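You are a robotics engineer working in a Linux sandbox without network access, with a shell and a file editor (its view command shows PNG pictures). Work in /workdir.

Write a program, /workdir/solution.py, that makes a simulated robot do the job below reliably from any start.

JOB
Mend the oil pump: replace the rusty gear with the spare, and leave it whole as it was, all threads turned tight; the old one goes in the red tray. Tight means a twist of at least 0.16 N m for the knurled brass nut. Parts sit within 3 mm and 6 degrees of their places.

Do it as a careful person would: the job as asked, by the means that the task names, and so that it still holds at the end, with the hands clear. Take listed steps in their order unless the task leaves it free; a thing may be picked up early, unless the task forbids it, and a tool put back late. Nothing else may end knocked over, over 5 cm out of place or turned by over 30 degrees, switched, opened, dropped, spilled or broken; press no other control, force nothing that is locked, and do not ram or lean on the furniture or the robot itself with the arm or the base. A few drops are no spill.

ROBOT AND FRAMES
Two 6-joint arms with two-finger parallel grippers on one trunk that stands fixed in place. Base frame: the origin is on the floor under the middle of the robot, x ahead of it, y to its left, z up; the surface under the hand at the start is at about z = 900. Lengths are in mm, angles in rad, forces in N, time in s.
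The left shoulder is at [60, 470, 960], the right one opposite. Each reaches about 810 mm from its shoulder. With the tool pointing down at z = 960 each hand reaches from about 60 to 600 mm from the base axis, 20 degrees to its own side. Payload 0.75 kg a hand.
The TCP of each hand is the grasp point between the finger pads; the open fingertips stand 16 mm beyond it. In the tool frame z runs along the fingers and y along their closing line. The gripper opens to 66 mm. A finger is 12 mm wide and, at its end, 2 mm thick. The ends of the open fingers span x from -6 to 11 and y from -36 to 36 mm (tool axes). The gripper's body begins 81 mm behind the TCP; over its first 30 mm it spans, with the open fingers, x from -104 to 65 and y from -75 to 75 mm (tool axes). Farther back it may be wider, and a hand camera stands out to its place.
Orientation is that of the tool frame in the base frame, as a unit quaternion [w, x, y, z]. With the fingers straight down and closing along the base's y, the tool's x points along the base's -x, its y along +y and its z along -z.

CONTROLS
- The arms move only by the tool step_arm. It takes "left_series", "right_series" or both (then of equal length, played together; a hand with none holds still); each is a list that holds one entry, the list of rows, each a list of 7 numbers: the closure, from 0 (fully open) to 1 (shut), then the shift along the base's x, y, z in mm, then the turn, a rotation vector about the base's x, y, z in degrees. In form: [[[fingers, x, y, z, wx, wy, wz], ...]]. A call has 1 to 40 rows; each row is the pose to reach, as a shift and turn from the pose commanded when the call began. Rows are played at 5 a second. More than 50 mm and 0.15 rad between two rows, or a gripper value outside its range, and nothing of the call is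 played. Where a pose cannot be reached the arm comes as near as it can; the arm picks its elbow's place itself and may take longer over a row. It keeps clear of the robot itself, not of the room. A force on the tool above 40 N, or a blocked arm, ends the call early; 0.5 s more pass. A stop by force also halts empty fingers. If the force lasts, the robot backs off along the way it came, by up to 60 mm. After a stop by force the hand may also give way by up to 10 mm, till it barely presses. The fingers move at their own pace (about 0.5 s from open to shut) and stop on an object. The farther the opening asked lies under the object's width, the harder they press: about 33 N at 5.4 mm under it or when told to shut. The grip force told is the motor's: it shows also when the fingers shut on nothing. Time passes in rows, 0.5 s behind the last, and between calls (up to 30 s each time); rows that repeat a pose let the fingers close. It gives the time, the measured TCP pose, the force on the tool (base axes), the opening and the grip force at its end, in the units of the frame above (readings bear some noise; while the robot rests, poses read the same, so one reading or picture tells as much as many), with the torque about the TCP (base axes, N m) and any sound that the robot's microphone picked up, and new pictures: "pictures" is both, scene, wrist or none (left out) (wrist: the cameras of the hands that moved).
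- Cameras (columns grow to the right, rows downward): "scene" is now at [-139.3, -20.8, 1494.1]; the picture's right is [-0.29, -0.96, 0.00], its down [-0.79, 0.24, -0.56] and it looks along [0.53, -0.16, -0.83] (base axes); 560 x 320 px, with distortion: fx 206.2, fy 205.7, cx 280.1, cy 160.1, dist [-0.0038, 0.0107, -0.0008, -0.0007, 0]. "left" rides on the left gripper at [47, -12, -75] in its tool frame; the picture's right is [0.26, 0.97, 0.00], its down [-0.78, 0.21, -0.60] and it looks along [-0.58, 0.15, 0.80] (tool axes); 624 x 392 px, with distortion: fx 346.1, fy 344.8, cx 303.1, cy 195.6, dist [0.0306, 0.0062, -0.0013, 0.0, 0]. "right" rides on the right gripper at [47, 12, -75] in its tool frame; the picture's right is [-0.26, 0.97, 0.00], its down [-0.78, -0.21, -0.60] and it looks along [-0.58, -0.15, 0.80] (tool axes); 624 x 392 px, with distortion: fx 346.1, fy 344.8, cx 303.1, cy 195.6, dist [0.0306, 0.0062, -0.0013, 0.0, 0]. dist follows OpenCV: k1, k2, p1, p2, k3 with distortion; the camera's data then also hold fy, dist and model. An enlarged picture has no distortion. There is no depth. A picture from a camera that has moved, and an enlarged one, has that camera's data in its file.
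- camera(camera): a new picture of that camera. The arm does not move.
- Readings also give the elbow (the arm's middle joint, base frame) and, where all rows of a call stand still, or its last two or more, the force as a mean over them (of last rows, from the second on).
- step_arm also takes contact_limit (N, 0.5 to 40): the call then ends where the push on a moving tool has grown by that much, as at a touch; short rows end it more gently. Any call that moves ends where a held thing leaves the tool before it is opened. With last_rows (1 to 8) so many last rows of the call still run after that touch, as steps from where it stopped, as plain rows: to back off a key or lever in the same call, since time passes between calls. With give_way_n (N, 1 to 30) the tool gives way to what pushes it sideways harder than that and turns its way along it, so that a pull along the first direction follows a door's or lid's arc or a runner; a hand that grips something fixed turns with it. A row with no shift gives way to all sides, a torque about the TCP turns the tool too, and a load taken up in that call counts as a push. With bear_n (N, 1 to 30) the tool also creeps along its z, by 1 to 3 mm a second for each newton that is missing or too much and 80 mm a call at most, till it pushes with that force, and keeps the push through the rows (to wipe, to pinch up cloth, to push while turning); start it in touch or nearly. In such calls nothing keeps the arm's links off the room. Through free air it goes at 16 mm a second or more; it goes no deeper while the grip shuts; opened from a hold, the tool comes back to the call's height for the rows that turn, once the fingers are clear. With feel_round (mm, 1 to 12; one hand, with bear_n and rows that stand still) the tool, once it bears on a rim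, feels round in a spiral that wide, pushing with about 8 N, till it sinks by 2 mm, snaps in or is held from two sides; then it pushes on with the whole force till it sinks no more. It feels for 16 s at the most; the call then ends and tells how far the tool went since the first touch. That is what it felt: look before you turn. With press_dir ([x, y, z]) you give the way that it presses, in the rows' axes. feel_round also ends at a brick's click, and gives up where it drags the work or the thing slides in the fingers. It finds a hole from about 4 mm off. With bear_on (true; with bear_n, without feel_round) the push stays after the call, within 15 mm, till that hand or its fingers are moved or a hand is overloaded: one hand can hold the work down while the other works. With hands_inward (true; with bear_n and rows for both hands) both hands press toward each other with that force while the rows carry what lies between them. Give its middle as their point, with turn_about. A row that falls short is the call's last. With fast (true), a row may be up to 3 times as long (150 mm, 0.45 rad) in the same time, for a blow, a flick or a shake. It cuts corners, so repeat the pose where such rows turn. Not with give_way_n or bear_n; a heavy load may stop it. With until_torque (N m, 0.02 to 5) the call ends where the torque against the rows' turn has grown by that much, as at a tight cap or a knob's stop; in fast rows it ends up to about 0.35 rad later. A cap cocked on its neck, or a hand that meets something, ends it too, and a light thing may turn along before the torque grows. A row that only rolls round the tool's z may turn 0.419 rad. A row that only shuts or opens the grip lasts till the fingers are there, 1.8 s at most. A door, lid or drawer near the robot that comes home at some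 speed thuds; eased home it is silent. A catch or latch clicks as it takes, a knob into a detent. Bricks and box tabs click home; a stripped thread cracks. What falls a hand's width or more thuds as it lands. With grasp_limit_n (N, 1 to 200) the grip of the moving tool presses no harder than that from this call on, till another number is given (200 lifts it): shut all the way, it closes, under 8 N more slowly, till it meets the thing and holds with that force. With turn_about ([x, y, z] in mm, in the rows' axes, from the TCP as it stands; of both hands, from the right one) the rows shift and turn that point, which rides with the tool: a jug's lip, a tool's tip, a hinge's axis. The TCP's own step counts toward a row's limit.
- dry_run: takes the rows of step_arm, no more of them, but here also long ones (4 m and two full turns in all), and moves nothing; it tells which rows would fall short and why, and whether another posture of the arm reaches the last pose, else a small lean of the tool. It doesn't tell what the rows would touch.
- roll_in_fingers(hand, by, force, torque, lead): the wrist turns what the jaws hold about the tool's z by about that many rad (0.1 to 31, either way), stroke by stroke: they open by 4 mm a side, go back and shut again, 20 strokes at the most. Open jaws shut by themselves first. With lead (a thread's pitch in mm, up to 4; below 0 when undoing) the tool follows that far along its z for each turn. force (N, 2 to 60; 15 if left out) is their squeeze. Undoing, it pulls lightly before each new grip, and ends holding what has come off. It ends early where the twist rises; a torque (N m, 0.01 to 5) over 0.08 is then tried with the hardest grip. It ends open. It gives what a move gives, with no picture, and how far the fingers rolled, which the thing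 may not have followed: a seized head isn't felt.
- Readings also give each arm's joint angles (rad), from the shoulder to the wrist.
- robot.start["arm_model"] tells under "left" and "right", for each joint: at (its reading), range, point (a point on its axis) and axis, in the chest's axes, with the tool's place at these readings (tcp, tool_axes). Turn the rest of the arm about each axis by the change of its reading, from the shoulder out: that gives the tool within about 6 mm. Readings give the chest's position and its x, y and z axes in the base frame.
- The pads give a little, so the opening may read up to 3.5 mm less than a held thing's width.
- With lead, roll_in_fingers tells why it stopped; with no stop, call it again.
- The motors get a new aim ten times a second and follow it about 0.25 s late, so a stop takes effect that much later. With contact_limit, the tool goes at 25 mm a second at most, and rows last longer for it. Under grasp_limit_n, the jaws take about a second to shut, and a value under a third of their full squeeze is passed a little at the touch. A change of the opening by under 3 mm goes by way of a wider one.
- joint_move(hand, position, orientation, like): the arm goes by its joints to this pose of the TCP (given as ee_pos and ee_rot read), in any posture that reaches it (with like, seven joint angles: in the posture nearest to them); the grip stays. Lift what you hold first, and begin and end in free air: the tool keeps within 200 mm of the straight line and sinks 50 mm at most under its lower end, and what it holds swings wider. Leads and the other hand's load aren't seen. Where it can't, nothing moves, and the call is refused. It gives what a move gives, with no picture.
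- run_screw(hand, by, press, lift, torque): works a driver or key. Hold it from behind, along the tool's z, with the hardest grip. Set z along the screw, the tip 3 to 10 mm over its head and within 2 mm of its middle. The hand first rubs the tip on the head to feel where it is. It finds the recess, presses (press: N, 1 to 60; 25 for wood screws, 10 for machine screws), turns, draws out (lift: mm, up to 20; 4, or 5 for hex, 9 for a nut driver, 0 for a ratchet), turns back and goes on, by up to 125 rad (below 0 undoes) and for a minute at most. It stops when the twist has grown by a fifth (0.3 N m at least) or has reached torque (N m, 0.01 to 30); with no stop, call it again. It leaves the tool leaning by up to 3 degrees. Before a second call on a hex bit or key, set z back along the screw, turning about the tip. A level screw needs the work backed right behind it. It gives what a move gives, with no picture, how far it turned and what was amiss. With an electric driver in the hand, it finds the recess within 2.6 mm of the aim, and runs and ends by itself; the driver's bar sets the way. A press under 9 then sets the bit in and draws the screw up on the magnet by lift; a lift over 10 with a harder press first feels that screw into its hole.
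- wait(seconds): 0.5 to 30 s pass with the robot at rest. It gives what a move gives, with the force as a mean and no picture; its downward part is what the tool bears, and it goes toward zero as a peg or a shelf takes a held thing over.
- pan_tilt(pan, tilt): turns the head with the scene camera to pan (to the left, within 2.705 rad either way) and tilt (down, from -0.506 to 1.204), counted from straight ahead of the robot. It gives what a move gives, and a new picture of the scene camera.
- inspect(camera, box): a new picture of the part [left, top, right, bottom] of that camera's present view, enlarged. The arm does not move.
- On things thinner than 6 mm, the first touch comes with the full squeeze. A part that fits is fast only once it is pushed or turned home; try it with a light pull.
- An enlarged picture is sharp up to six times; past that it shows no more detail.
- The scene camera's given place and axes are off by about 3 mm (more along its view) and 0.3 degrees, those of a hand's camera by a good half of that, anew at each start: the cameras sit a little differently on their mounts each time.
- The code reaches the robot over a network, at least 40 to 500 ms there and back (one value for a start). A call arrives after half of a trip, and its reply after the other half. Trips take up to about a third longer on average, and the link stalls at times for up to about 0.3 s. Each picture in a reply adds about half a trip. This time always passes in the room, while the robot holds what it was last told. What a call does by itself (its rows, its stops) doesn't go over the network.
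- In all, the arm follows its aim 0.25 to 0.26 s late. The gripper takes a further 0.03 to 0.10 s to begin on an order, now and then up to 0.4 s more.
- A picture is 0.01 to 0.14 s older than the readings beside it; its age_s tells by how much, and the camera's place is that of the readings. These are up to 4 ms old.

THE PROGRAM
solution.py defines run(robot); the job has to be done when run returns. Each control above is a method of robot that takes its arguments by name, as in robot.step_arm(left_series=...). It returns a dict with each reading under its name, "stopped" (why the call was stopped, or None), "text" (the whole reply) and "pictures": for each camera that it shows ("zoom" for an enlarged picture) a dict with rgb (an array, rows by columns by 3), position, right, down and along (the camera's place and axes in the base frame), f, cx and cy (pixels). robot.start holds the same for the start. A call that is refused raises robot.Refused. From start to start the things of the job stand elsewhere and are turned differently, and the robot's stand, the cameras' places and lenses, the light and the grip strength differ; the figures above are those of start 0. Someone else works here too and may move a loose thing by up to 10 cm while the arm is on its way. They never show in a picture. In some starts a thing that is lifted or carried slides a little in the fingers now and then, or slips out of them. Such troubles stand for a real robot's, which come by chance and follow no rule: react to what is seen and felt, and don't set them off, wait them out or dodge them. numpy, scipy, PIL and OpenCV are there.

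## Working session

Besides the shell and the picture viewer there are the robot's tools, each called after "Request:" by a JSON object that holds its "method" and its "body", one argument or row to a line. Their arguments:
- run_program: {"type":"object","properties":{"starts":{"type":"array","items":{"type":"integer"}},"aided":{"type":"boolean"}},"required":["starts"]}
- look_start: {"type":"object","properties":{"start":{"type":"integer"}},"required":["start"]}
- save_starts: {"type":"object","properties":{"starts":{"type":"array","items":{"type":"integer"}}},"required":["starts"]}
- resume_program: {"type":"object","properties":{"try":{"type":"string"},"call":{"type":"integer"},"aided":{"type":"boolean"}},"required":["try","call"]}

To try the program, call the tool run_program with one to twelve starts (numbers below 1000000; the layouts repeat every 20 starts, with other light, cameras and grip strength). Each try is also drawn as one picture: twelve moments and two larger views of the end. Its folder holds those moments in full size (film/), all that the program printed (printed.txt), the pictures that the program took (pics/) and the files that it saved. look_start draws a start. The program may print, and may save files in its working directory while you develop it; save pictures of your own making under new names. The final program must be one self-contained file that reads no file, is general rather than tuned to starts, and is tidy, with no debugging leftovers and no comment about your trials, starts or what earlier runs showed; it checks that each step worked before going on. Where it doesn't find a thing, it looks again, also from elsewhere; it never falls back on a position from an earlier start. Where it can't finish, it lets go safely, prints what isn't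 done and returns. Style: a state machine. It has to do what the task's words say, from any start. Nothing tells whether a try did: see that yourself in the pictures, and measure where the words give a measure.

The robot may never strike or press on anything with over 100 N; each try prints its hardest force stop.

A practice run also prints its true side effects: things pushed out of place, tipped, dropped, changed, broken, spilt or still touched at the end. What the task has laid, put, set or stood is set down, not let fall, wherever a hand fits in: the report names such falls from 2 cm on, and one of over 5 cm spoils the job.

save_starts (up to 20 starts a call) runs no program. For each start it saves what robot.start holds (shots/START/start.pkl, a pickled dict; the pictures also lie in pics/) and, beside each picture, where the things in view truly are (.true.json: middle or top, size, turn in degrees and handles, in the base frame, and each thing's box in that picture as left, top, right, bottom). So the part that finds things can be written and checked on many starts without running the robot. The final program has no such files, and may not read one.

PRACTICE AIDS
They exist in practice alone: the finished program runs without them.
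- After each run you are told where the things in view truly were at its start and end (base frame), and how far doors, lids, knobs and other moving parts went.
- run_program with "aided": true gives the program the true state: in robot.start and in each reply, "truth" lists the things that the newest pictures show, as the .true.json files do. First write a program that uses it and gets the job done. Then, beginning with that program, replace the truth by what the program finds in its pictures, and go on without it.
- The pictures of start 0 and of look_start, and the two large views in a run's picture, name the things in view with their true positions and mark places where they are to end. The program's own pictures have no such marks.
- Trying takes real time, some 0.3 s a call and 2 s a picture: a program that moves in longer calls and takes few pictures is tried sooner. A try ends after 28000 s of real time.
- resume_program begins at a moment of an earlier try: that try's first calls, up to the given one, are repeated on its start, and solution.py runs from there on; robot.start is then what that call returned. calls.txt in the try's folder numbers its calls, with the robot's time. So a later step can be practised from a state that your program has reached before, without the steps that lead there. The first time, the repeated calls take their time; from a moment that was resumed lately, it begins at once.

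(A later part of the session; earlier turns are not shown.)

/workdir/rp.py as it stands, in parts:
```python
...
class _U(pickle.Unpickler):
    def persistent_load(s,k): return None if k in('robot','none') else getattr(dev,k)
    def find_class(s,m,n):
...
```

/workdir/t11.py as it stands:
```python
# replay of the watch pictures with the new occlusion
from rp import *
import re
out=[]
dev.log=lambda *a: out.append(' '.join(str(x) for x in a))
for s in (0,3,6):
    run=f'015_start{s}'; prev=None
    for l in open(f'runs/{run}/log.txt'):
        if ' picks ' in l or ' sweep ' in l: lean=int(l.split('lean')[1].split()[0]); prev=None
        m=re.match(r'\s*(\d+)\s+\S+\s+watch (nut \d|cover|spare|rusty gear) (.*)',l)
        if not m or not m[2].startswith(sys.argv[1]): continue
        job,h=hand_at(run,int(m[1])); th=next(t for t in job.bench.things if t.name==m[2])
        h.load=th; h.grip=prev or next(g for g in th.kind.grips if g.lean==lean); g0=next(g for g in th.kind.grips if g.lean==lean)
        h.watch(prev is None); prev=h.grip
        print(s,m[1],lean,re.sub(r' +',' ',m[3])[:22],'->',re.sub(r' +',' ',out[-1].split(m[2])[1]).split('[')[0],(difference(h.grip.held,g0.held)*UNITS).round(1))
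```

```bash
cd /workdir && sed -i "s/def persistent_load(s,k): return None if k in('robot','none') else getattr(dev,k)/def persistent_load(s,k): return None if k in('robot','none') else _GG if k=='Grip' else getattr(dev,k)/" rp.py; python t11.py nut | cut -c1-130 | awk 'NR%3!=2' | head -60
```

```text
0 63 0 3 0.08 slid 28 0.87 [- ->  47 0.81 slid 47 0.81  [-0.8 -0.4 -0.6  0.   0.4  0.4]
0 131 0 18 0.58 slid 27 0.85 [ ->  37 0.67 slid 44 0.86  [-1.6 -0.3  3.   0.1 -0.7  0. ]
0 133 0 26 0.82 slid 26 0.84 [ ->  43 0.83 slid 40 0.82  [-1.6 -0.3  3.   0.1 -0.7  0. ]
0 198 0 32 0.83 slid 35 0.88 [ ->  51 0.78 slid 53 0.83  [-0.1 -0.1  0.4 -0.1 -0.1 -0.3]
0 388 12 9 0.22 slid 32 0.78 [  ->  53 0.78 slid 54 0.78  [ 0.8 -0.   0.9 -0.   0.3  0.3]
0 616 0 30 0.88 slid 30 0.87 [ ->  48 0.83 slid 49 0.84  [-0.4 -0.1 -0.2  0.1  0.2  0.1]
0 619 0 18 0.52 slid 23 0.68 [ ->  31 0.56 slid 40 0.71  [-1.5 -0.4  1.2 -0.4 -0.6 -0.2]
0 629 0 23 0.66 slid 25 0.67 [ ->  37 0.66 slid 39 0.69  [-1.5 -0.4  1.2 -0.4 -0.6 -0.2]
0 698 0 28 0.89 slid 29 0.92 [ ->  45 0.82 slid 49 0.87  [ 0.8  0.   1.   0.1  0.1 -0.1]
0 706 0 25 0.77 slid 25 0.75 [ ->  39 0.73 slid 39 0.74  [-0.6 -0.4  2.7 -0.  -0.9  1.5]
0 711 0 26 0.80 slid 26 0.80 [ ->  40 0.76 slid 39 0.74  [-0.6 -0.5  2.7 -0.  -0.9  1.5]
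0 794 0 23 0.63 slid 28 0.73 [ ->  33 0.55 slid 44 0.73  [-1.4 -0.5  2.7 -0.2 -0.4 -0.5]
0 799 0 29 0.74 slid 28 0.78 [ ->  45 0.74 slid 45 0.75  [-1.4 -0.5  2.7 -0.2 -0.4 -0.5]
0 870 12 30 0.67 slid 35 0.77 [ ->  49 0.67 slid 54 0.74  [-0.2  0.1  0.4 -0.  -0.1 -0.6]
0 875 12 28 0.63 slid 35 0.77 [ ->  49 0.65 slid 53 0.73  [-0.3  0.1  0.5 -0.  -0.1 -0.6]
3 60 0 10 0.43 slid 16 0.75 [ ->  40 0.81 slid 43 0.87  [-0.8  0.2  0.7 -0.1 -0.5  0.1]
3 62 0 11 0.45 slid 16 0.74 [ ->  39 0.81 slid 44 0.87  [-0.8  0.2  0.7 -0.1 -0.5  0.1]
3 125 0 21 0.83 slid 22 0.88 [ ->  44 0.84 slid 44 0.86  [ 0.4  0.   1.   0.1 -0.2  0.2]
3 185 0 9 0.52 slid 17 0.85 [  ->  39 0.80 slid 39 0.81  [ 0.2  0.2  0.9  0.  -0.1 -0.1]
3 251 0 14 0.59 slid 17 0.85 [ ->  41 0.84 slid 41 0.86  [-0.3  0.1  0.8  0.1 -0.3  0.2]
3 253 0 14 0.60 slid 17 0.87 [ ->  40 0.83 slid 43 0.88  [-0.3  0.1  0.8  0.1 -0.3  0.2]
3 476 0 10 0.45 slid 15 0.69 [ ->  23 0.49 slid 30 0.64  [-1.2 -0.3  1.3 -0.6 -0.6  1.5]
3 481 0 11 0.53 slid 14 0.75 [ ->  30 0.65 slid 31 0.73  [-1.2 -0.2  1.4 -0.6 -0.6  1.5]
3 547 0 17 0.72 slid 18 0.78 [ ->  43 0.82 slid 44 0.84  [ 1.1 -0.2  0.6  0.3  0.2 -0. ]
3 550 0 13 0.57 slid 16 0.71 [ ->  31 0.61 slid 36 0.70  [ 1.  -0.2  0.6  0.3  0.2 -0.1]
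3 558 0 18 0.66 slid 20 0.73 [ ->  36 0.70 slid 36 0.76  [ 0.9 -0.3  0.7  0.3  0.2 -0. ]
3 627 0 27 0.84 slid 25 0.77 [ ->  46 0.81 slid 46 0.82  [ 1.9 -0.1  0.7  0.2  0.2 -0.1]
3 634 0 24 0.65 slid 26 0.69 [ ->  36 0.63 slid 39 0.70  [ 1.9 -0.2  0.8  0.2  0.2 -0.1]
3 699 0 18 0.85 slid 18 0.83 [ ->  42 0.88 slid 44 0.89  [-0.1 -0.   0.1  0.2  0.1  0.1]
3 706 0 12 0.61 slid 15 0.78 [ ->  30 0.72 slid 31 0.72  [-1.5 -0.5  2.1 -0.4 -0.4  2. ]
6 104 12 2 0.05 slid 39 0.77 [  ->  62 0.81 slid 58 0.80  [1.2 0.1 1.  0.1 0.  0.2]
6 172 0 32 0.71 slid 39 0.89 [ ->  58 0.83 slid 59 0.84  [ 0.4 -0.1  0.7  0.2 -0.3 -0.3]
6 174 0 38 0.87 slid 39 0.89 [ ->  58 0.83 slid 59 0.84  [ 0.4 -0.1  0.7  0.2 -0.3 -0.3]
6 240 0 43 0.86 slid 43 0.86 [ ->  59 0.79 slid 60 0.80  [ 0.2 -0.   1.  -0.  -0.1  0.3]
6 440 18 2 0.04 slid 40 0.77 [  ->  60 0.77 slid 62 0.77  [ 0.7 -0.   1.6  0.  -0.1 -0.1]
6 678 12 42 0.79 slid 43 0.80 [ ->  62 0.79 slid 63 0.79  [1.3 0.  0.8 0.1 0.3 0. ]
6 681 12 36 0.68 slid 35 0.71 [ ->  55 0.68 slid 57 0.70  [1.3 0.  0.8 0.1 0.3 0. ]
6 688 12 34 0.63 slid 33 0.69 [ ->  54 0.68 slid 58 0.72  [1.2 0.1 0.8 0.1 0.1 0. ]
6 817 0 35 0.79 slid 36 0.79 [ ->  56 0.80 slid 55 0.80  [ 0.8  0.1  1.  -0.2  0.1  0.3]
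6 825 0 30 0.67 slid 30 0.67 [ ->  44 0.62 slid 45 0.61  [ 0.1 -0.4  2.8  0.3  1.4 -0.4]
6 827 0 29 0.66 slid 31 0.68 [ ->  44 0.61 slid 44 0.62  [ 0.1 -0.5  2.8  0.3  1.4 -0.4]
6 898 0 29 0.67 slid 31 0.74 [ ->  42 0.62 slid 50 0.70  [-1.2 -0.1  1.9 -0.6 -0.5  0.2]
6 903 0 28 0.63 slid 30 0.71 [ ->  47 0.66 slid 47 0.67  [-1.2 -0.1  1.9 -0.6 -0.6  0.2]
6 971 18 37 0.73 slid 37 0.72 [ ->  61 0.77 slid 61 0.76  [ 0.8 -0.   0.9 -0.   0.  -0.2]
6 976 18 38 0.73 slid 39 0.73 [ ->  59 0.75 slid 56 0.72  [ 0.8 -0.   0.9 -0.  -0.  -0.3]
```

```bash
cd /workdir && (python t11.py spare | head -16; python t11.py rusty | head -12; python t11.py cover | tail -8) | cut -c1-130
```

```text
0 504 0 115 0.76 slid 116 0.77 ->  134 0.75 slid 135 0.75  [ 0.3  0.4  0.5 -0.6 -0.3 -0.4]
0 507 0 103 0.68 slid 104 0.68 ->  121 0.67 slid 121 0.67  [ 0.4  0.4  0.5 -0.7 -0.2 -0.4]
0 509 0 103 0.68 slid 103 0.68 ->  121 0.67 slid 121 0.67  [ 0.4  0.4  0.5 -0.7 -0.2 -0.4]
0 533 0 104 0.72 slid 104 0.73 ->  110 0.68 slid 114 0.69  [ 0.   0.2 -0.6 -0.2 -0.5  0.2]
0 536 0 93 0.65 slid 93 0.65 [ ->  102 0.62 slid 103 0.62  [-0.   0.2 -0.7 -0.2 -0.6  0.4]
0 541 0 83 0.58 slid 85 0.59 [ ->  93 0.57 slid 94 0.56  [-0.1  0.1 -0.7 -0.1 -0.7  0.4]
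0 545 0 85 0.60 slid 85 0.59 [ ->  95 0.57 slid 94 0.57  [-0.   0.1 -0.7 -0.1 -0.7  0.4]
3 358 8 105 0.67 slid 104 0.67 ->  122 0.68 slid 120 0.68  [-0.7  0.2  0.3 -0.6 -1.1 -0. ]
3 361 8 96 0.62 slid 96 0.61 [ ->  109 0.61 slid 108 0.61  [-0.6  0.3  0.4 -0.6 -1.1 -0. ]
3 363 8 95 0.60 slid 94 0.60 [ ->  109 0.61 slid 108 0.61  [-0.6  0.3  0.4 -0.7 -1.1 -0. ]
3 386 0 96 0.72 slid 97 0.73 [ ->  104 0.71 slid 104 0.72  [-0.8 -0.4 -0.7  0.5 -0.7  0. ]
3 389 0 86 0.64 slid 87 0.65 [ ->  93 0.64 slid 93 0.64  [-0.8 -0.4 -0.7  0.6 -0.7  0. ]
3 394 0 80 0.60 slid 80 0.60 [ ->  87 0.60 slid 86 0.60  [-0.8 -0.4 -0.7  0.6 -0.7  0. ]
6 550 0 110 0.77 slid 110 0.77 ->  142 0.77 slid 142 0.77  [ 0.5 -0.1  1.2 -0.  -0.5 -0. ]
6 553 0 68 0.47 slid 68 0.47 [ ->  86 0.47 slid 89 0.49  [ 0.6 -0.2  1.3 -0.  -0.4 -0.2]
6 555 0 69 0.48 slid 68 0.46 [ ->  86 0.47 slid 88 0.48  [ 0.7 -0.2  1.4 -0.  -0.4 -0.2]
0 443 0 83 0.59 slid 87 0.62 [ ->  92 0.58 slid 98 0.62  [-0.3 -0.3 -1.4  0.3 -0.4  0.2]
0 446 0 70 0.50 slid 81 0.58 [ ->  77 0.48 slid 89 0.55  [-0.3 -0.3 -1.5  0.3 -0.4  0. ]
0 448 0 71 0.51 slid 80 0.57 [ ->  80 0.50 slid 90 0.56  [-0.3 -0.3 -1.5  0.3 -0.5 -0. ]
0 470 16 91 0.48 slid 92 0.48 [ ->  106 0.48 slid 109 0.49  [-0.1 -0.3  1.2  0.2 -0.7 -0.1]
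0 473 16 79 0.42 slid 81 0.42 [ ->  91 0.41 slid 97 0.44  [-0.2 -0.3  1.3  0.3 -0.8 -0.1]
0 476 16 84 0.45 slid 86 0.45 [ ->  102 0.46 slid 105 0.47  [-0.3 -0.2  1.4  0.2 -0.9 -0.1]
0 478 16 81 0.43 slid 85 0.44 [ ->  98 0.44 slid 102 0.46  [-0.3 -0.2  1.5  0.2 -0.9 -0.2]
3 299 0 84 0.60 slid 85 0.61 [ ->  96 0.60 slid 96 0.60  [ 0.8  0.  -0.1 -0.2 -0.2  0.2]
3 302 0 64 0.46 slid 84 0.61 [ ->  71 0.44 slid 88 0.58  [-0.9 -0.1 -1.8  0.5 -4.2 -0. ]
3 304 0 81 0.59 slid 81 0.59 [ ->  85 0.56 slid 85 0.55  [-0.8 -0.1 -1.8  0.5 -4.2 -0. ]
3 324 16 86 0.45 slid 89 0.47 [ ->  99 0.46 slid 101 0.47  [ 0.4 -0.6  0.5  0.6 -0.5 -0.6]
3 327 16 68 0.36 slid 69 0.37 [ ->  73 0.34 slid 82 0.39  [ 0.3 -0.6  0.6  0.6 -0.6 -0.6]
3 426 0 149 0.68 slid 151 0.68 ->  169 0.67 slid 170 0.68  [ 0.6 -0.1  0.4  0.2  0.3  0.2]
3 431 0 151 0.68 slid 152 0.68 ->  169 0.67 slid 170 0.68  [ 0.7 -0.1  0.4  0.2  0.2  0.2]
6 465 6 133 0.52 slid 135 0.52 ->  145 0.52 slid 145 0.52  [ 0.1 -0.2 -1.4  0.1 -0.1  0.8]
6 468 6 166 0.64 slid 169 0.65 ->  183 0.65 slid 182 0.65  [ 0.1 -0.2 -1.5 -0.  -0.   0.7]
6 470 6 168 0.65 slid 169 0.66 ->  183 0.65 slid 183 0.65  [ 0.1 -0.2 -1.5 -0.1 -0.   0.6]
6 634 6 183 0.71 slid 183 0.71 ->  197 0.71 slid 196 0.71  [ 0.4 -0.3  1.4  0.2  0.1  0.3]
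6 637 6 55 0.21 slid 179 0.71  ->  58 0.21 slid 190 0.71  [ 0.2 -0.2  5.2  0.3 -2.2  1.2]
6 642 6 177 0.70 slid 176 0.70 ->  187 0.70 slid 187 0.70  [ 0.2 -0.2  5.3  0.3 -2.2  1.1]
```

```bash
cd /workdir && ls && wc -l src/*.py && cat build.py
```

```text
an1.py
an10.py
an2.py
an3.py
an4.py
an5.py
an6.py
an7.py
an8.py
an9.py
ba.py
build.py
crop.py
dev.py
ex
f1.py
f2.py
f3.py
f4.py
f5.py
g1.py
g2.py
g3.py
kin.py
leaf.pkl
lg.sh
logw.py
low.py
mc.py
mock.py
mont.py
msum.py
pics
pm.py
res.py
rp.py
runs
shots
solution.py
src
src_old
src_v1
src_v2
st1.py
st2.py
st3.py
st4.py
start0
sub.py
t1.py
t10.py
t11.py
t2.py
t3.py
t4.py
t5.py
t6.py
t7.py
t8.py
t9.py
tab.py
truth.pkl
v
  132 src/a_geom.py
  334 src/b_vision.py
  184 src/c_parts.py
   51 src/d_kin.py
  214 src/e_arm.py
  190 src/f_bench.py
  519 src/g_hand.py
  367 src/h_job.py
 1991 total
import sys,glob
# build.py [experiment file]: without one, the final program
parts=[open(f).read() for f in sorted(glob.glob('/workdir/src/[a-z]_*.py'))]
src=''.join(parts)
if len(sys.argv)==1: src=''.join(l for l in src.splitlines(True) if '#dev' not in l)
if len(sys.argv)>1:
    src+='\n'+open('/workdir/logw.py').read()+'\nnp.set_printoptions(precision=2,suppress=True,linewidth=200)\n'+open(sys.argv[1]).read()+'''
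def run(robot):
    robot=Logged(robot)
    try: main(robot)
    finally: robot.save()
'''
open('/workdir/solution.py','w').write(src); compile(src,'s','exec')
```

```bash
cd /workdir && cat src/a_geom.py src/b_vision.py
```

```text
import copy
import itertools
import math
from collections import Counter, namedtuple
from enum import Enum, auto

import cv2
import numpy as np
from scipy.optimize import nnls
from scipy.spatial import ConvexHull
from scipy.spatial.transform import Rotation

X, Y, Z = np.eye(3)
DEG = math.pi / 180
BENCH = 900.0            # the bench top; the hand cameras tie each arm's readings to it


class Setback(Exception):
    """A step did not work out. The job goes on from what is found afterwards."""


# ---------------------------------------------------------------- poses

def unit(v):
    return np.asarray(v, float) / (np.linalg.norm(v) + 1e-12)


def turn(vector):
    return cv2.Rodrigues(np.asarray(vector, float))[0]


def turn_vector(R):
    return Rotation.from_matrix(R).as_rotvec()


def turn_onto(a, b):
    """The shortest rotation that takes direction a to direction b."""
    c = np.cross(a, b)
    return turn(unit(c) * math.atan2(np.linalg.norm(c), np.dot(a, b)))


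def angle_between(a, b):
    return math.atan2(np.linalg.norm(np.cross(a, b)), np.dot(a, b))


def wrap(a, period=2 * math.pi):
    return (a + period / 2) % period - period / 2


def heading(v):
    return math.atan2(v[1], v[0])


def level(a):
    return np.array([math.cos(a), math.sin(a), 0.0])


def pose(p=(0, 0, 0), R=None):
    T = np.eye(4)
    T[:3, 3] = p
    if R is not None:
        T[:3, :3] = R
    return T


def inv(T):
    return pose(-T[:3, :3].T @ T[:3, 3], T[:3, :3].T)


def apply(T, points):
    return np.asarray(points, float) @ T[:3, :3].T + T[:3, 3]


def shifted(T, d):
    return pose(T[:3, 3] + d, T[:3, :3])


def moved(T, d):
    """T shifted by d[:3] and turned about its own origin by d[3:], both in the outer axes."""
    return pose(T[:3, 3] + d[:3], turn(d[3:]) @ T[:3, :3])


def difference(A, B):
    """The step d for which moved(B, d) is A."""
    return np.r_[A[:3, 3] - B[:3, 3], turn_vector(A[:3, :3] @ B[:3, :3].T)]


def carry(offset):
    """Takes a small step of a pose to the step of a point that rides with it at that offset."""
    C = np.eye(6)
    C[:3, 3:] = np.cross(np.eye(3), offset).T
    return C


def variances(mm, degrees):
    """The covariance of a pose that is known to about so many mm and degrees (one value, or one an axis)."""
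    return np.diag(np.r_[np.ones(3) * mm, np.radians(np.ones(3) * degrees)] ** 2)


def turned_about(T, point, R):
    return pose(point + R @ (T[:3, 3] - point), R @ T[:3, :3])


def spun(T, angle):
    """T turned about its own z."""
    return T @ pose(R=turn(Z * angle))


def upright(T, z):
    return pose([*T[:2, 3], z], turn_onto(T[:3, 2], Z) @ T[:3, :3])


def tilt_of(T):
    return angle_between(T[:3, 2], Z)


def flat(v):
    return float(np.linalg.norm(np.asarray(v)[:2]))


def attitude(bearing, lean=0.0):
    """Fingers down with the hand's camera looking toward the bearing; a lean tips the fingers that way too."""
    return turn(Z * bearing) @ turn(-Y * lean) @ np.diag([-1.0, 1, -1])


def slant_of(T):
    """The turn that takes fingers that point straight down to those of the tool at T."""
    return turn_onto(-Z, T[:3, 2])


def backed(T, mm):
    return T @ pose(-Z * mm)


# ---------------------------------------------------------------- pictures and edge fitting

BRIGHT, WARM, ORANGE = range(3)      # the channels in which edges are sought


class View:
    """One picture with its camera: T is the camera's pose, hidden marks pixels to ignore."""

    def __init__(self, picture):
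        self.rgb = np.asarray(picture["rgb"])
        self.height, self.width = self.rgb.shape[:2]
        axes = np.array([picture["right"], picture["down"], picture["along"]], float).T
        self.T = pose(picture["position"], Rotation.from_matrix(axes).as_matrix())
        self.f = np.array([picture["f"], picture.get("fy", picture["f"])], float)
        self.c = np.array([picture["cx"], picture["cy"]], float)
        self.dist = np.array(picture.get("dist", np.zeros(5)), float)
        self.hidden = np.zeros((self.height, self.width), bool)
        r, g, b = self.rgb.astype(np.float32).transpose(2, 0, 1)
        grey = (r + g + b) / 3
        self.channels = np.dstack([24 * np.sqrt(grey + 8), 20 * (r - b) / np.sqrt(grey + 30),
                                   40 * np.minimum(r - g, 1.5 * (g - b)) / np.sqrt(grey + 30)])
        self._slopes = {}

    def pixels(self, points):
        """Pixels of points that are given in the camera's own frame."""
        points = np.asarray(points, float)
        xy = np.clip(points[..., :2] / np.maximum(points[..., 2:], 1.0), -3, 3)
        k1, k2, p1, p2 = self.dist[:4]
        x, y = xy[..., 0], xy[..., 1]
        r2 = np.minimum(x * x + y * y, 2.5)
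        radial = 1 + r2 * (k1 + k2 * r2)
        bent = np.stack([x * radial + 2 * p1 * x * y + p2 * (r2 + 2 * x * x),
                         y * radial + 2 * p2 * x * y + p1 * (r2 + 2 * y * y)], -1)
        return bent * self.f + self.c

    def project(self, points):
        return self.pixels(apply(inv(self.T), points))

    def ray(self, pixel):
        K = np.array([[self.f[0], 0, self.c[0]], [0, self.f[1], self.c[1]], [0, 0, 1]])
        xy = cv2.undistortPoints(np.array([[pixel]], float), K, self.dist).ravel()
        return self.T[:3, :3] @ unit([xy[0], xy[1], 1])

    def at_height(self, pixel, z):
        d = self.ray(pixel)
        return self.T[:3, 3] + d * (z - self.T[2, 3]) / min(d[2], -1e-3)

    def shows(self, uv, margin=2):
        u, v = np.rint(uv[..., 0]).astype(int), np.rint(uv[..., 1]).astype(int)
        inside = (u >= margin) & (u < self.width - margin) & (v >= margin) & (v < self.height - margin)
        return inside & ~self.hidden[np.clip(v, 0, self.height - 1), np.clip(u, 0, self.width - 1)]

    def slope(self, uv, normal, channel, blur):
        """How steeply each sample's channel falls along its normal, at the pixels uv (samples x places x 2)."""
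        if blur not in self._slopes:
            soft = cv2.GaussianBlur(self.channels, (0, 0), blur)
            self._slopes[blur] = [cv2.Sobel(soft, cv2.CV_32F, *order, ksize=3) * (math.hypot(blur, 1) / 3.2) for order in ((1, 0), (0, 1))]
        uv, samples = uv.astype(np.float32), np.arange(len(uv))
        across, down = (cv2.remap(g, uv[..., 0], uv[..., 1], cv2.INTER_LINEAR)[samples, :, channel.astype(int)] for g in self._slopes[blur])
        return -(across * normal[:, :1] + down * normal[:, 1:])


class Solid:
    """A convex piece of a part. cue = (channel, sign, weight) tells how its outline shows:
    sign 1 where the piece is higher in that channel than its background, -1 lower, 0 either."""

    def __init__(self, points, cue=None):
        points = np.asarray(points, float)
        hull = ConvexHull(points)
        self.cue, self.corners = cue, points[hull.vertices]
        self.middle = self.corners.mean(0)
        self.radius = np.linalg.norm(self.corners - self.middle, axis=1).max()
        self.planes, face = np.unique(hull.equations.round(5), axis=0, return_inverse=True)
        face = face.ravel()
        edges = np.array([(face[i], face[j], *np.delete(hull.simplices[i], k)) for i, around in enumerate(hull.neighbors)
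                          for k, j in enumerate(around) if i < j and face[i] != face[j]])
        self.faces, self.ends = edges[:, :2], points[edges[:, 2:]]

    def at(self, T):
        other = copy.copy(self)
        other.corners, other.middle, other.ends = (apply(T, p) for p in (self.corners, self.middle, self.ends))
        normals = self.planes[:, :3] @ T[:3, :3].T
        other.planes = np.c_[normals, self.planes[:, 3] - normals @ T[:3, 3]]
        return other

    def gap(self, other):
        """The distance to another solid; beyond 20 mm it may be told too small."""
        coarse = math.dist(self.middle, other.middle) - self.radius - other.radius
        if coarse > 20:
            return coarse
        mine = np.arange(len(self.corners) + len(other.corners)) < len(self.corners)
        corners = np.r_[self.corners - self.middle, self.middle - other.corners]
        return nnls(np.c_[corners, 1e4 * mine, 1e4 * ~mine].T, [0, 0, 0, 1e4, 1e4], maxiter=500)[1]

    def outline(self, eye):
        front = self.planes[:, :3] @ eye + self.planes[:, 3] > 0
        return self.ends[front[self.faces[:, 0]] != front[self.faces[:, 1]]]

    def entry(self, eye, rays, margin=0.0):
        """The part of each ray's length at which it enters the solid; infinite where it does not."""
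        start = self.planes[:, :3] @ eye + self.planes[:, 3] + margin
        rate = rays @ self.planes[:, :3].T
        rate[np.abs(rate) < 1e-9] = 1e-9
        cross = -start / rate
        enter = np.where(rate < 0, cross, 0).max(1, initial=0)
        return np.where(enter < np.where(rate >= 0, cross, 1).min(1, initial=1), enter, np.inf)

    def hides(self, eye, points):
        rays = points - eye
        reach = np.clip(rays @ (self.middle - eye) / (rays ** 2).sum(1), 0, 1)
        hidden = np.linalg.norm(eye + rays * reach[:, None] - self.middle, axis=1) < self.radius
        if hidden.any():
            hidden[hidden] = self.entry(eye, rays[hidden], 0.25) < 1
        return hidden


class Line:
    """A crease on a face of a part, seen from the side that `facing` points to; the cue is that of its inside."""

    def __init__(self, points, cue, facing=Z, closed=True, inside=None):
        points = np.asarray(points, float)
        self.ends = np.stack([points, np.roll(points, -1, 0)], 1)[:None if closed else -1]
        self.middle = points.mean(0) if inside is None else np.asarray(inside, float)
        self.cue, self.facing = cue, np.asarray(facing, float)

    def at(self, T):
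        other = copy.copy(self)
        other.ends, other.middle, other.facing = apply(T, self.ends), apply(T, self.middle), T[:3, :3] @ self.facing
        return other

    def outline(self, eye):
        return self.ends if (eye - self.middle) @ self.facing > 0 else self.ends[:0]


def placed(shape, T):
    return [piece.at(T) for piece in shape]


class Edges:
    """Points on the edges of a part that a view should show, in the part's own frame.
    Others are solids, in the outer frame, that may stand in the way."""

    def __init__(self, view, part, T, others=(), spacing=4.0):
        local = inv(view.T) @ T
        eye = inv(local)[:3, 3]
        rows = [np.zeros((0, 12))]
        for piece in part:
            ends = piece.outline(eye) if piece.cue else ()
            if not len(ends):
                continue
            length = np.linalg.norm(np.diff(view.pixels(apply(local, ends)), axis=1)[:, 0], axis=1)
            length = np.minimum(length, 900) + 1e-6
            total = np.cumsum(length)
            marks = np.arange(spacing / 2, total[-1], spacing)
            k = np.searchsorted(total, marks)
            along = ends[k, 1] - ends[k, 0]
            at = ends[k, 1] - along * ((total[k] - marks) / length[k])[:, None]
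            along /= np.linalg.norm(along, axis=1, keepdims=True)
            rows.append(np.c_[at, along, np.tile(np.r_[piece.middle, piece.cue], (len(k), 1))])
        rows = np.vstack(rows)
        seen = apply(local, rows[:, :3])
        rows = rows[(seen[:, 2] > 15) & view.shows(view.pixels(seen), -12)]
        for solid in part:
            if isinstance(solid, Solid):
                rows = rows[~solid.hides(eye, rows[:, :3])]
        for solid in others:
            rows = rows[~solid.hides(view.T[:3, 3], apply(T, rows[:, :3]))]
        self.points, self.along, self.inside = rows[:, :3], rows[:, 3:6], rows[:, 6:9]
        self.channel, self.sign, self.weight = rows[:, 9:].T
        self.view = view

    def image(self, T):
        """Pixels of the samples and their outward normals, for the part at T."""
        local = inv(self.view.T) @ T
        uv, ahead, inside = (self.view.pixels(apply(local, p))
                             for p in (self.points, self.points + 0.3 * self.along, self.inside))
        normal = (ahead - uv)[:, ::-1] * [1, -1]
        normal /= np.linalg.norm(normal, axis=1, keepdims=True) + 1e-9
        return uv, normal * np.where(((uv - inside) * normal).sum(1) < 0, -1, 1)[:, None]

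    def contrast(self, uv, normal, blur):
        s = self.view.slope(uv, normal, self.channel, blur)
        return np.where(self.sign[:, None] == 0, np.abs(s), s * self.sign[:, None]) * self.view.shows(uv)

    def seek(self, T, reach):
        """For each sample: its normal, the pixel of the nearest strong edge along it, a weight, and its most weight."""
        uv, normal = self.image(T)
        step = max(0.5, reach / 10)
        offsets = np.arange(-reach - step, reach + 1.5 * step, step)
        s = self.contrast(uv[:, None] + normal[:, None] * offsets[:, None], normal, 0.7 if reach < 5 else 1.4)
        before, here, after = s[:, :-2], s[:, 1:-1], s[:, 2:]
        peak = (here >= before) & (here > after) & (here > 2) & (before != 0) & (after != 0)
        merit = np.where(peak, np.abs(here) / (np.abs(here) + 40) * np.exp(-(offsets[1:-1] / reach) ** 2), 0)
        i, k = np.arange(len(uv)), merit.argmax(1)
        a, b, c = before[i, k], here[i, k], after[i, k]
        offset = offsets[k + 1] + step * np.clip(0.5 * (a - c) / np.minimum(a - 2 * b + c, -1e-6), -0.5, 0.5)
        weight = np.where(peak[i, k], b * b / (b * b + 150), 0) * self.weight
        return normal, uv + normal * offset[:, None], weight, self.view.shows(uv) * self.weight

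    def jacobian(self, T, normal):
        """Pixels along each normal for a shift and turn of the part (outer axes, about its origin)."""
        arm = self.points @ T[:3, :3].T
        seen = apply(inv(self.view.T), arm + T[:3, 3])
        depth = np.maximum(seen[:, 2:], 1.0)
        g = normal * self.view.f / depth
        g = np.c_[g, -(g * seen[:, :2] / depth).sum(1)] @ self.view.T[:3, :3].T
        return np.c_[g, np.cross(arm, g)]


class Fit:
    """A fitted pose: support is the weight of the edge samples that agree with it, share its part of those in view,
    and information the inverse covariance that these samples give it."""

    def __init__(self, T, support=0.0, share=0.0, information=None):
        self.T, self.support, self.share, self.information = T, support, share, information
        self.merit = support * math.sqrt(share)

    def holds(self, support, share):
        return self.support >= support and self.share >= share


def best_of(fits, default=None):
    return max(fits, key=lambda fit: fit.merit, default=Fit(default))


def spread(mm, degrees, about=(0, 0, 0)):
    """The inverse of variances, for a pose whose turns go about a point that lies so far from its origin."""
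    return carry(about).T @ np.linalg.inv(variances(mm, degrees)) @ carry(about)


def refine(view, part, T, prior, others=(), reaches=(7, 4, 2.5)):
    """Pulls the pose T of a part onto the edges of a view; prior is the inverse covariance of T."""
    first = T
    for reach in reaches:
        edges = Edges(view, part, T, others)
        if not len(edges.points):
            return Fit(T)
        normal, target, weight, shown = edges.seek(T, reach)
        scale = max(0.5, reach / 4)
        for _ in range(4):
            miss = ((target - edges.image(T)[0]) * normal).sum(1)
            J = edges.jacobian(T, normal)
            w = weight / (1 + (miss / scale) ** 2) / (2.5 * scale) ** 2
            information = J.T @ (J * w[:, None])
            T = moved(T, np.linalg.solve(information + prior, J.T @ (miss * w) - prior @ difference(T, first)))
    support = weight @ np.exp(-(miss / 1.3) ** 2)
    return Fit(T, support, support / max(shown.sum(), 1.0), information)


def candidates(view, part, guesses, pixels, others, keep, on_level):
    """Slides each guessed pose across the picture by up to so many pixels; returns the best matching poses."""
    step = 2.0 if pixels < 25 else 3.0
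    line = np.arange(-math.ceil(pixels / step), math.ceil(pixels / step) + 1) * step
    shifts = np.stack(np.meshgrid(line, line), -1).reshape(-1, 2)
    peaks = []
    for T in guesses:
        e = Edges(view, part, T, others, spacing=6.0)
        if len(e.points) < 5:
            continue
        uv, normal = e.image(T)
        s = e.contrast(uv[:, None] + shifts, normal, 1.8)
        score = (e.weight @ (s / (np.abs(s) + 20))).reshape(len(line), -1).astype(np.float32)
        tops = np.flatnonzero(score >= cv2.dilate(score, np.ones((5, 5), np.uint8)))
        sight = apply(T, np.median(e.points, 0)) - view.T[:3, 3]
        for k in tops[np.argsort(-score.flat[tops])[:2]]:
            shift = view.T[:3, :2] @ (shifts[k] / view.f * (sight @ view.T[:3, 2]))
            if on_level:
                shift -= (sight + shift) * shift[2] / min((sight + shift)[2], -20)
            peaks.append((score.flat[k], shifted(T, shift)))
    return [T for _, T in sorted(peaks, key=lambda peak: -peak[0])[:keep]]


def locate(view, part, guesses, pixels, prior, others=(), keep=4, on_level=False):
    """The best fit of a part that lies within so many pixels of one of the guessed poses (on_level: and at its height)."""
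    fits = [refine(view, part, T, prior, others) for T in candidates(view, part, guesses, pixels, others, keep, on_level)]
    return refine(view, part, best_of(fits, guesses[0]).T, prior, others, (3, 2))


class Map:
    """A view laid out on a level plane in front of the robot. Its tints are redness, yellowness and
    brightness, each counted from that of the bare bench."""

    CELL = 2.5

    def __init__(self, view, z):
        x, y = np.meshgrid(np.arange(120, 800, self.CELL), np.arange(-800, 700, self.CELL), indexing="ij")
        self.points = np.dstack([x, y, np.full(x.shape, z)])
        self.eye = view.T[:3, 3]
        seen = apply(inv(view.T), self.points)
        uv = view.pixels(seen).astype(np.float32)
        self.shown = view.shows(uv) & (seen[..., 2] > 20)
        rgb = cv2.remap(cv2.GaussianBlur(view.rgb, (0, 0), 0.7), uv[..., 0], uv[..., 1], cv2.INTER_LINEAR).astype(np.float32)
        total = rgb.sum(2) + 30
        self.tints = np.dstack([(rgb[..., 0] - rgb[..., 1]) / total, (rgb[..., 1] - rgb[..., 2]) / total, np.log(total) / 5])
        ahead = self.shown & (np.abs(x - 450) < 170) & (np.abs(y) < 500)
        if ahead.any():
            self.tints -= np.median(self.tints[ahead], 0)

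    def blurred(self, values, mm):
        return cv2.GaussianBlur((values * self.shown).astype(np.float32), (0, 0), mm / self.CELL)

    def blobs(self, tint, radius, known, near=None):
        """Places of patches with that tint and about that size, the likeliest first.
        What the known solids account for counts less."""
        off = np.minimum(self.tints - tint, [1, 1, 0.03])
        like = np.exp(-(off ** 2).sum(2) / (2 * 0.06 ** 2))
        score = self.blurred(like, radius / 2) - self.blurred(like, radius * 1.3)
        window = np.ones((2 * int(radius / self.CELL) + 1,) * 2, np.uint8)
        peaks = (score >= cv2.dilate(score, window)) & (score > 0.04)
        points, score = self.points[peaks], score[peaks]
        score[np.any([solid.hides(self.eye, points) for solid in known] or [score < 0], 0)] *= 0.4
        if near is not None:
            score = score * (0.2 + np.exp(-((points - near)[:, :2] ** 2).sum(1) / 150.0 ** 2))
        return points[np.argsort(-score)]

    def roughness(self):
        """How much outline there is round each cell: little on the bare bench."""
        slope = np.linalg.norm(np.gradient(self.tints, axis=(0, 1)), axis=0).max(2)
        return self.blurred(np.clip(slope - 0.008, 0, 0.02) / 0.02, 12)

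    def brink(self, point):
        """The bench's front edge before a point on it, where the lit top ends: (a point of the edge, the way inward)."""
        out, side = np.meshgrid(np.arange(60, 300, self.CELL), np.arange(-250, 400, 5.0), indexing="ij")
        brinks = []
        for inward in map(level, np.arange(-20, 21, 2) * DEG):
            at = point - out[..., None] * inward + side[..., None] * np.cross(Z, inward)
            cell = ((at - self.points[0, 0]) / self.CELL).astype(np.float32)
            light = cv2.remap(self.tints[..., 2], cell[..., 1], cell[..., 0], cv2.INTER_LINEAR, borderMode=cv2.BORDER_REPLICATE)
            profile = np.median(light, 1)
            k = (profile < np.median(profile[:10]) - 0.035).argmax()
            brinks.append(((np.diff(profile[max(k - 3, 0):k + 4]) ** 2).sum(), point - out[k, 0] * inward, inward))
        return max(brinks, key=lambda brink: brink[0])[1:]
```

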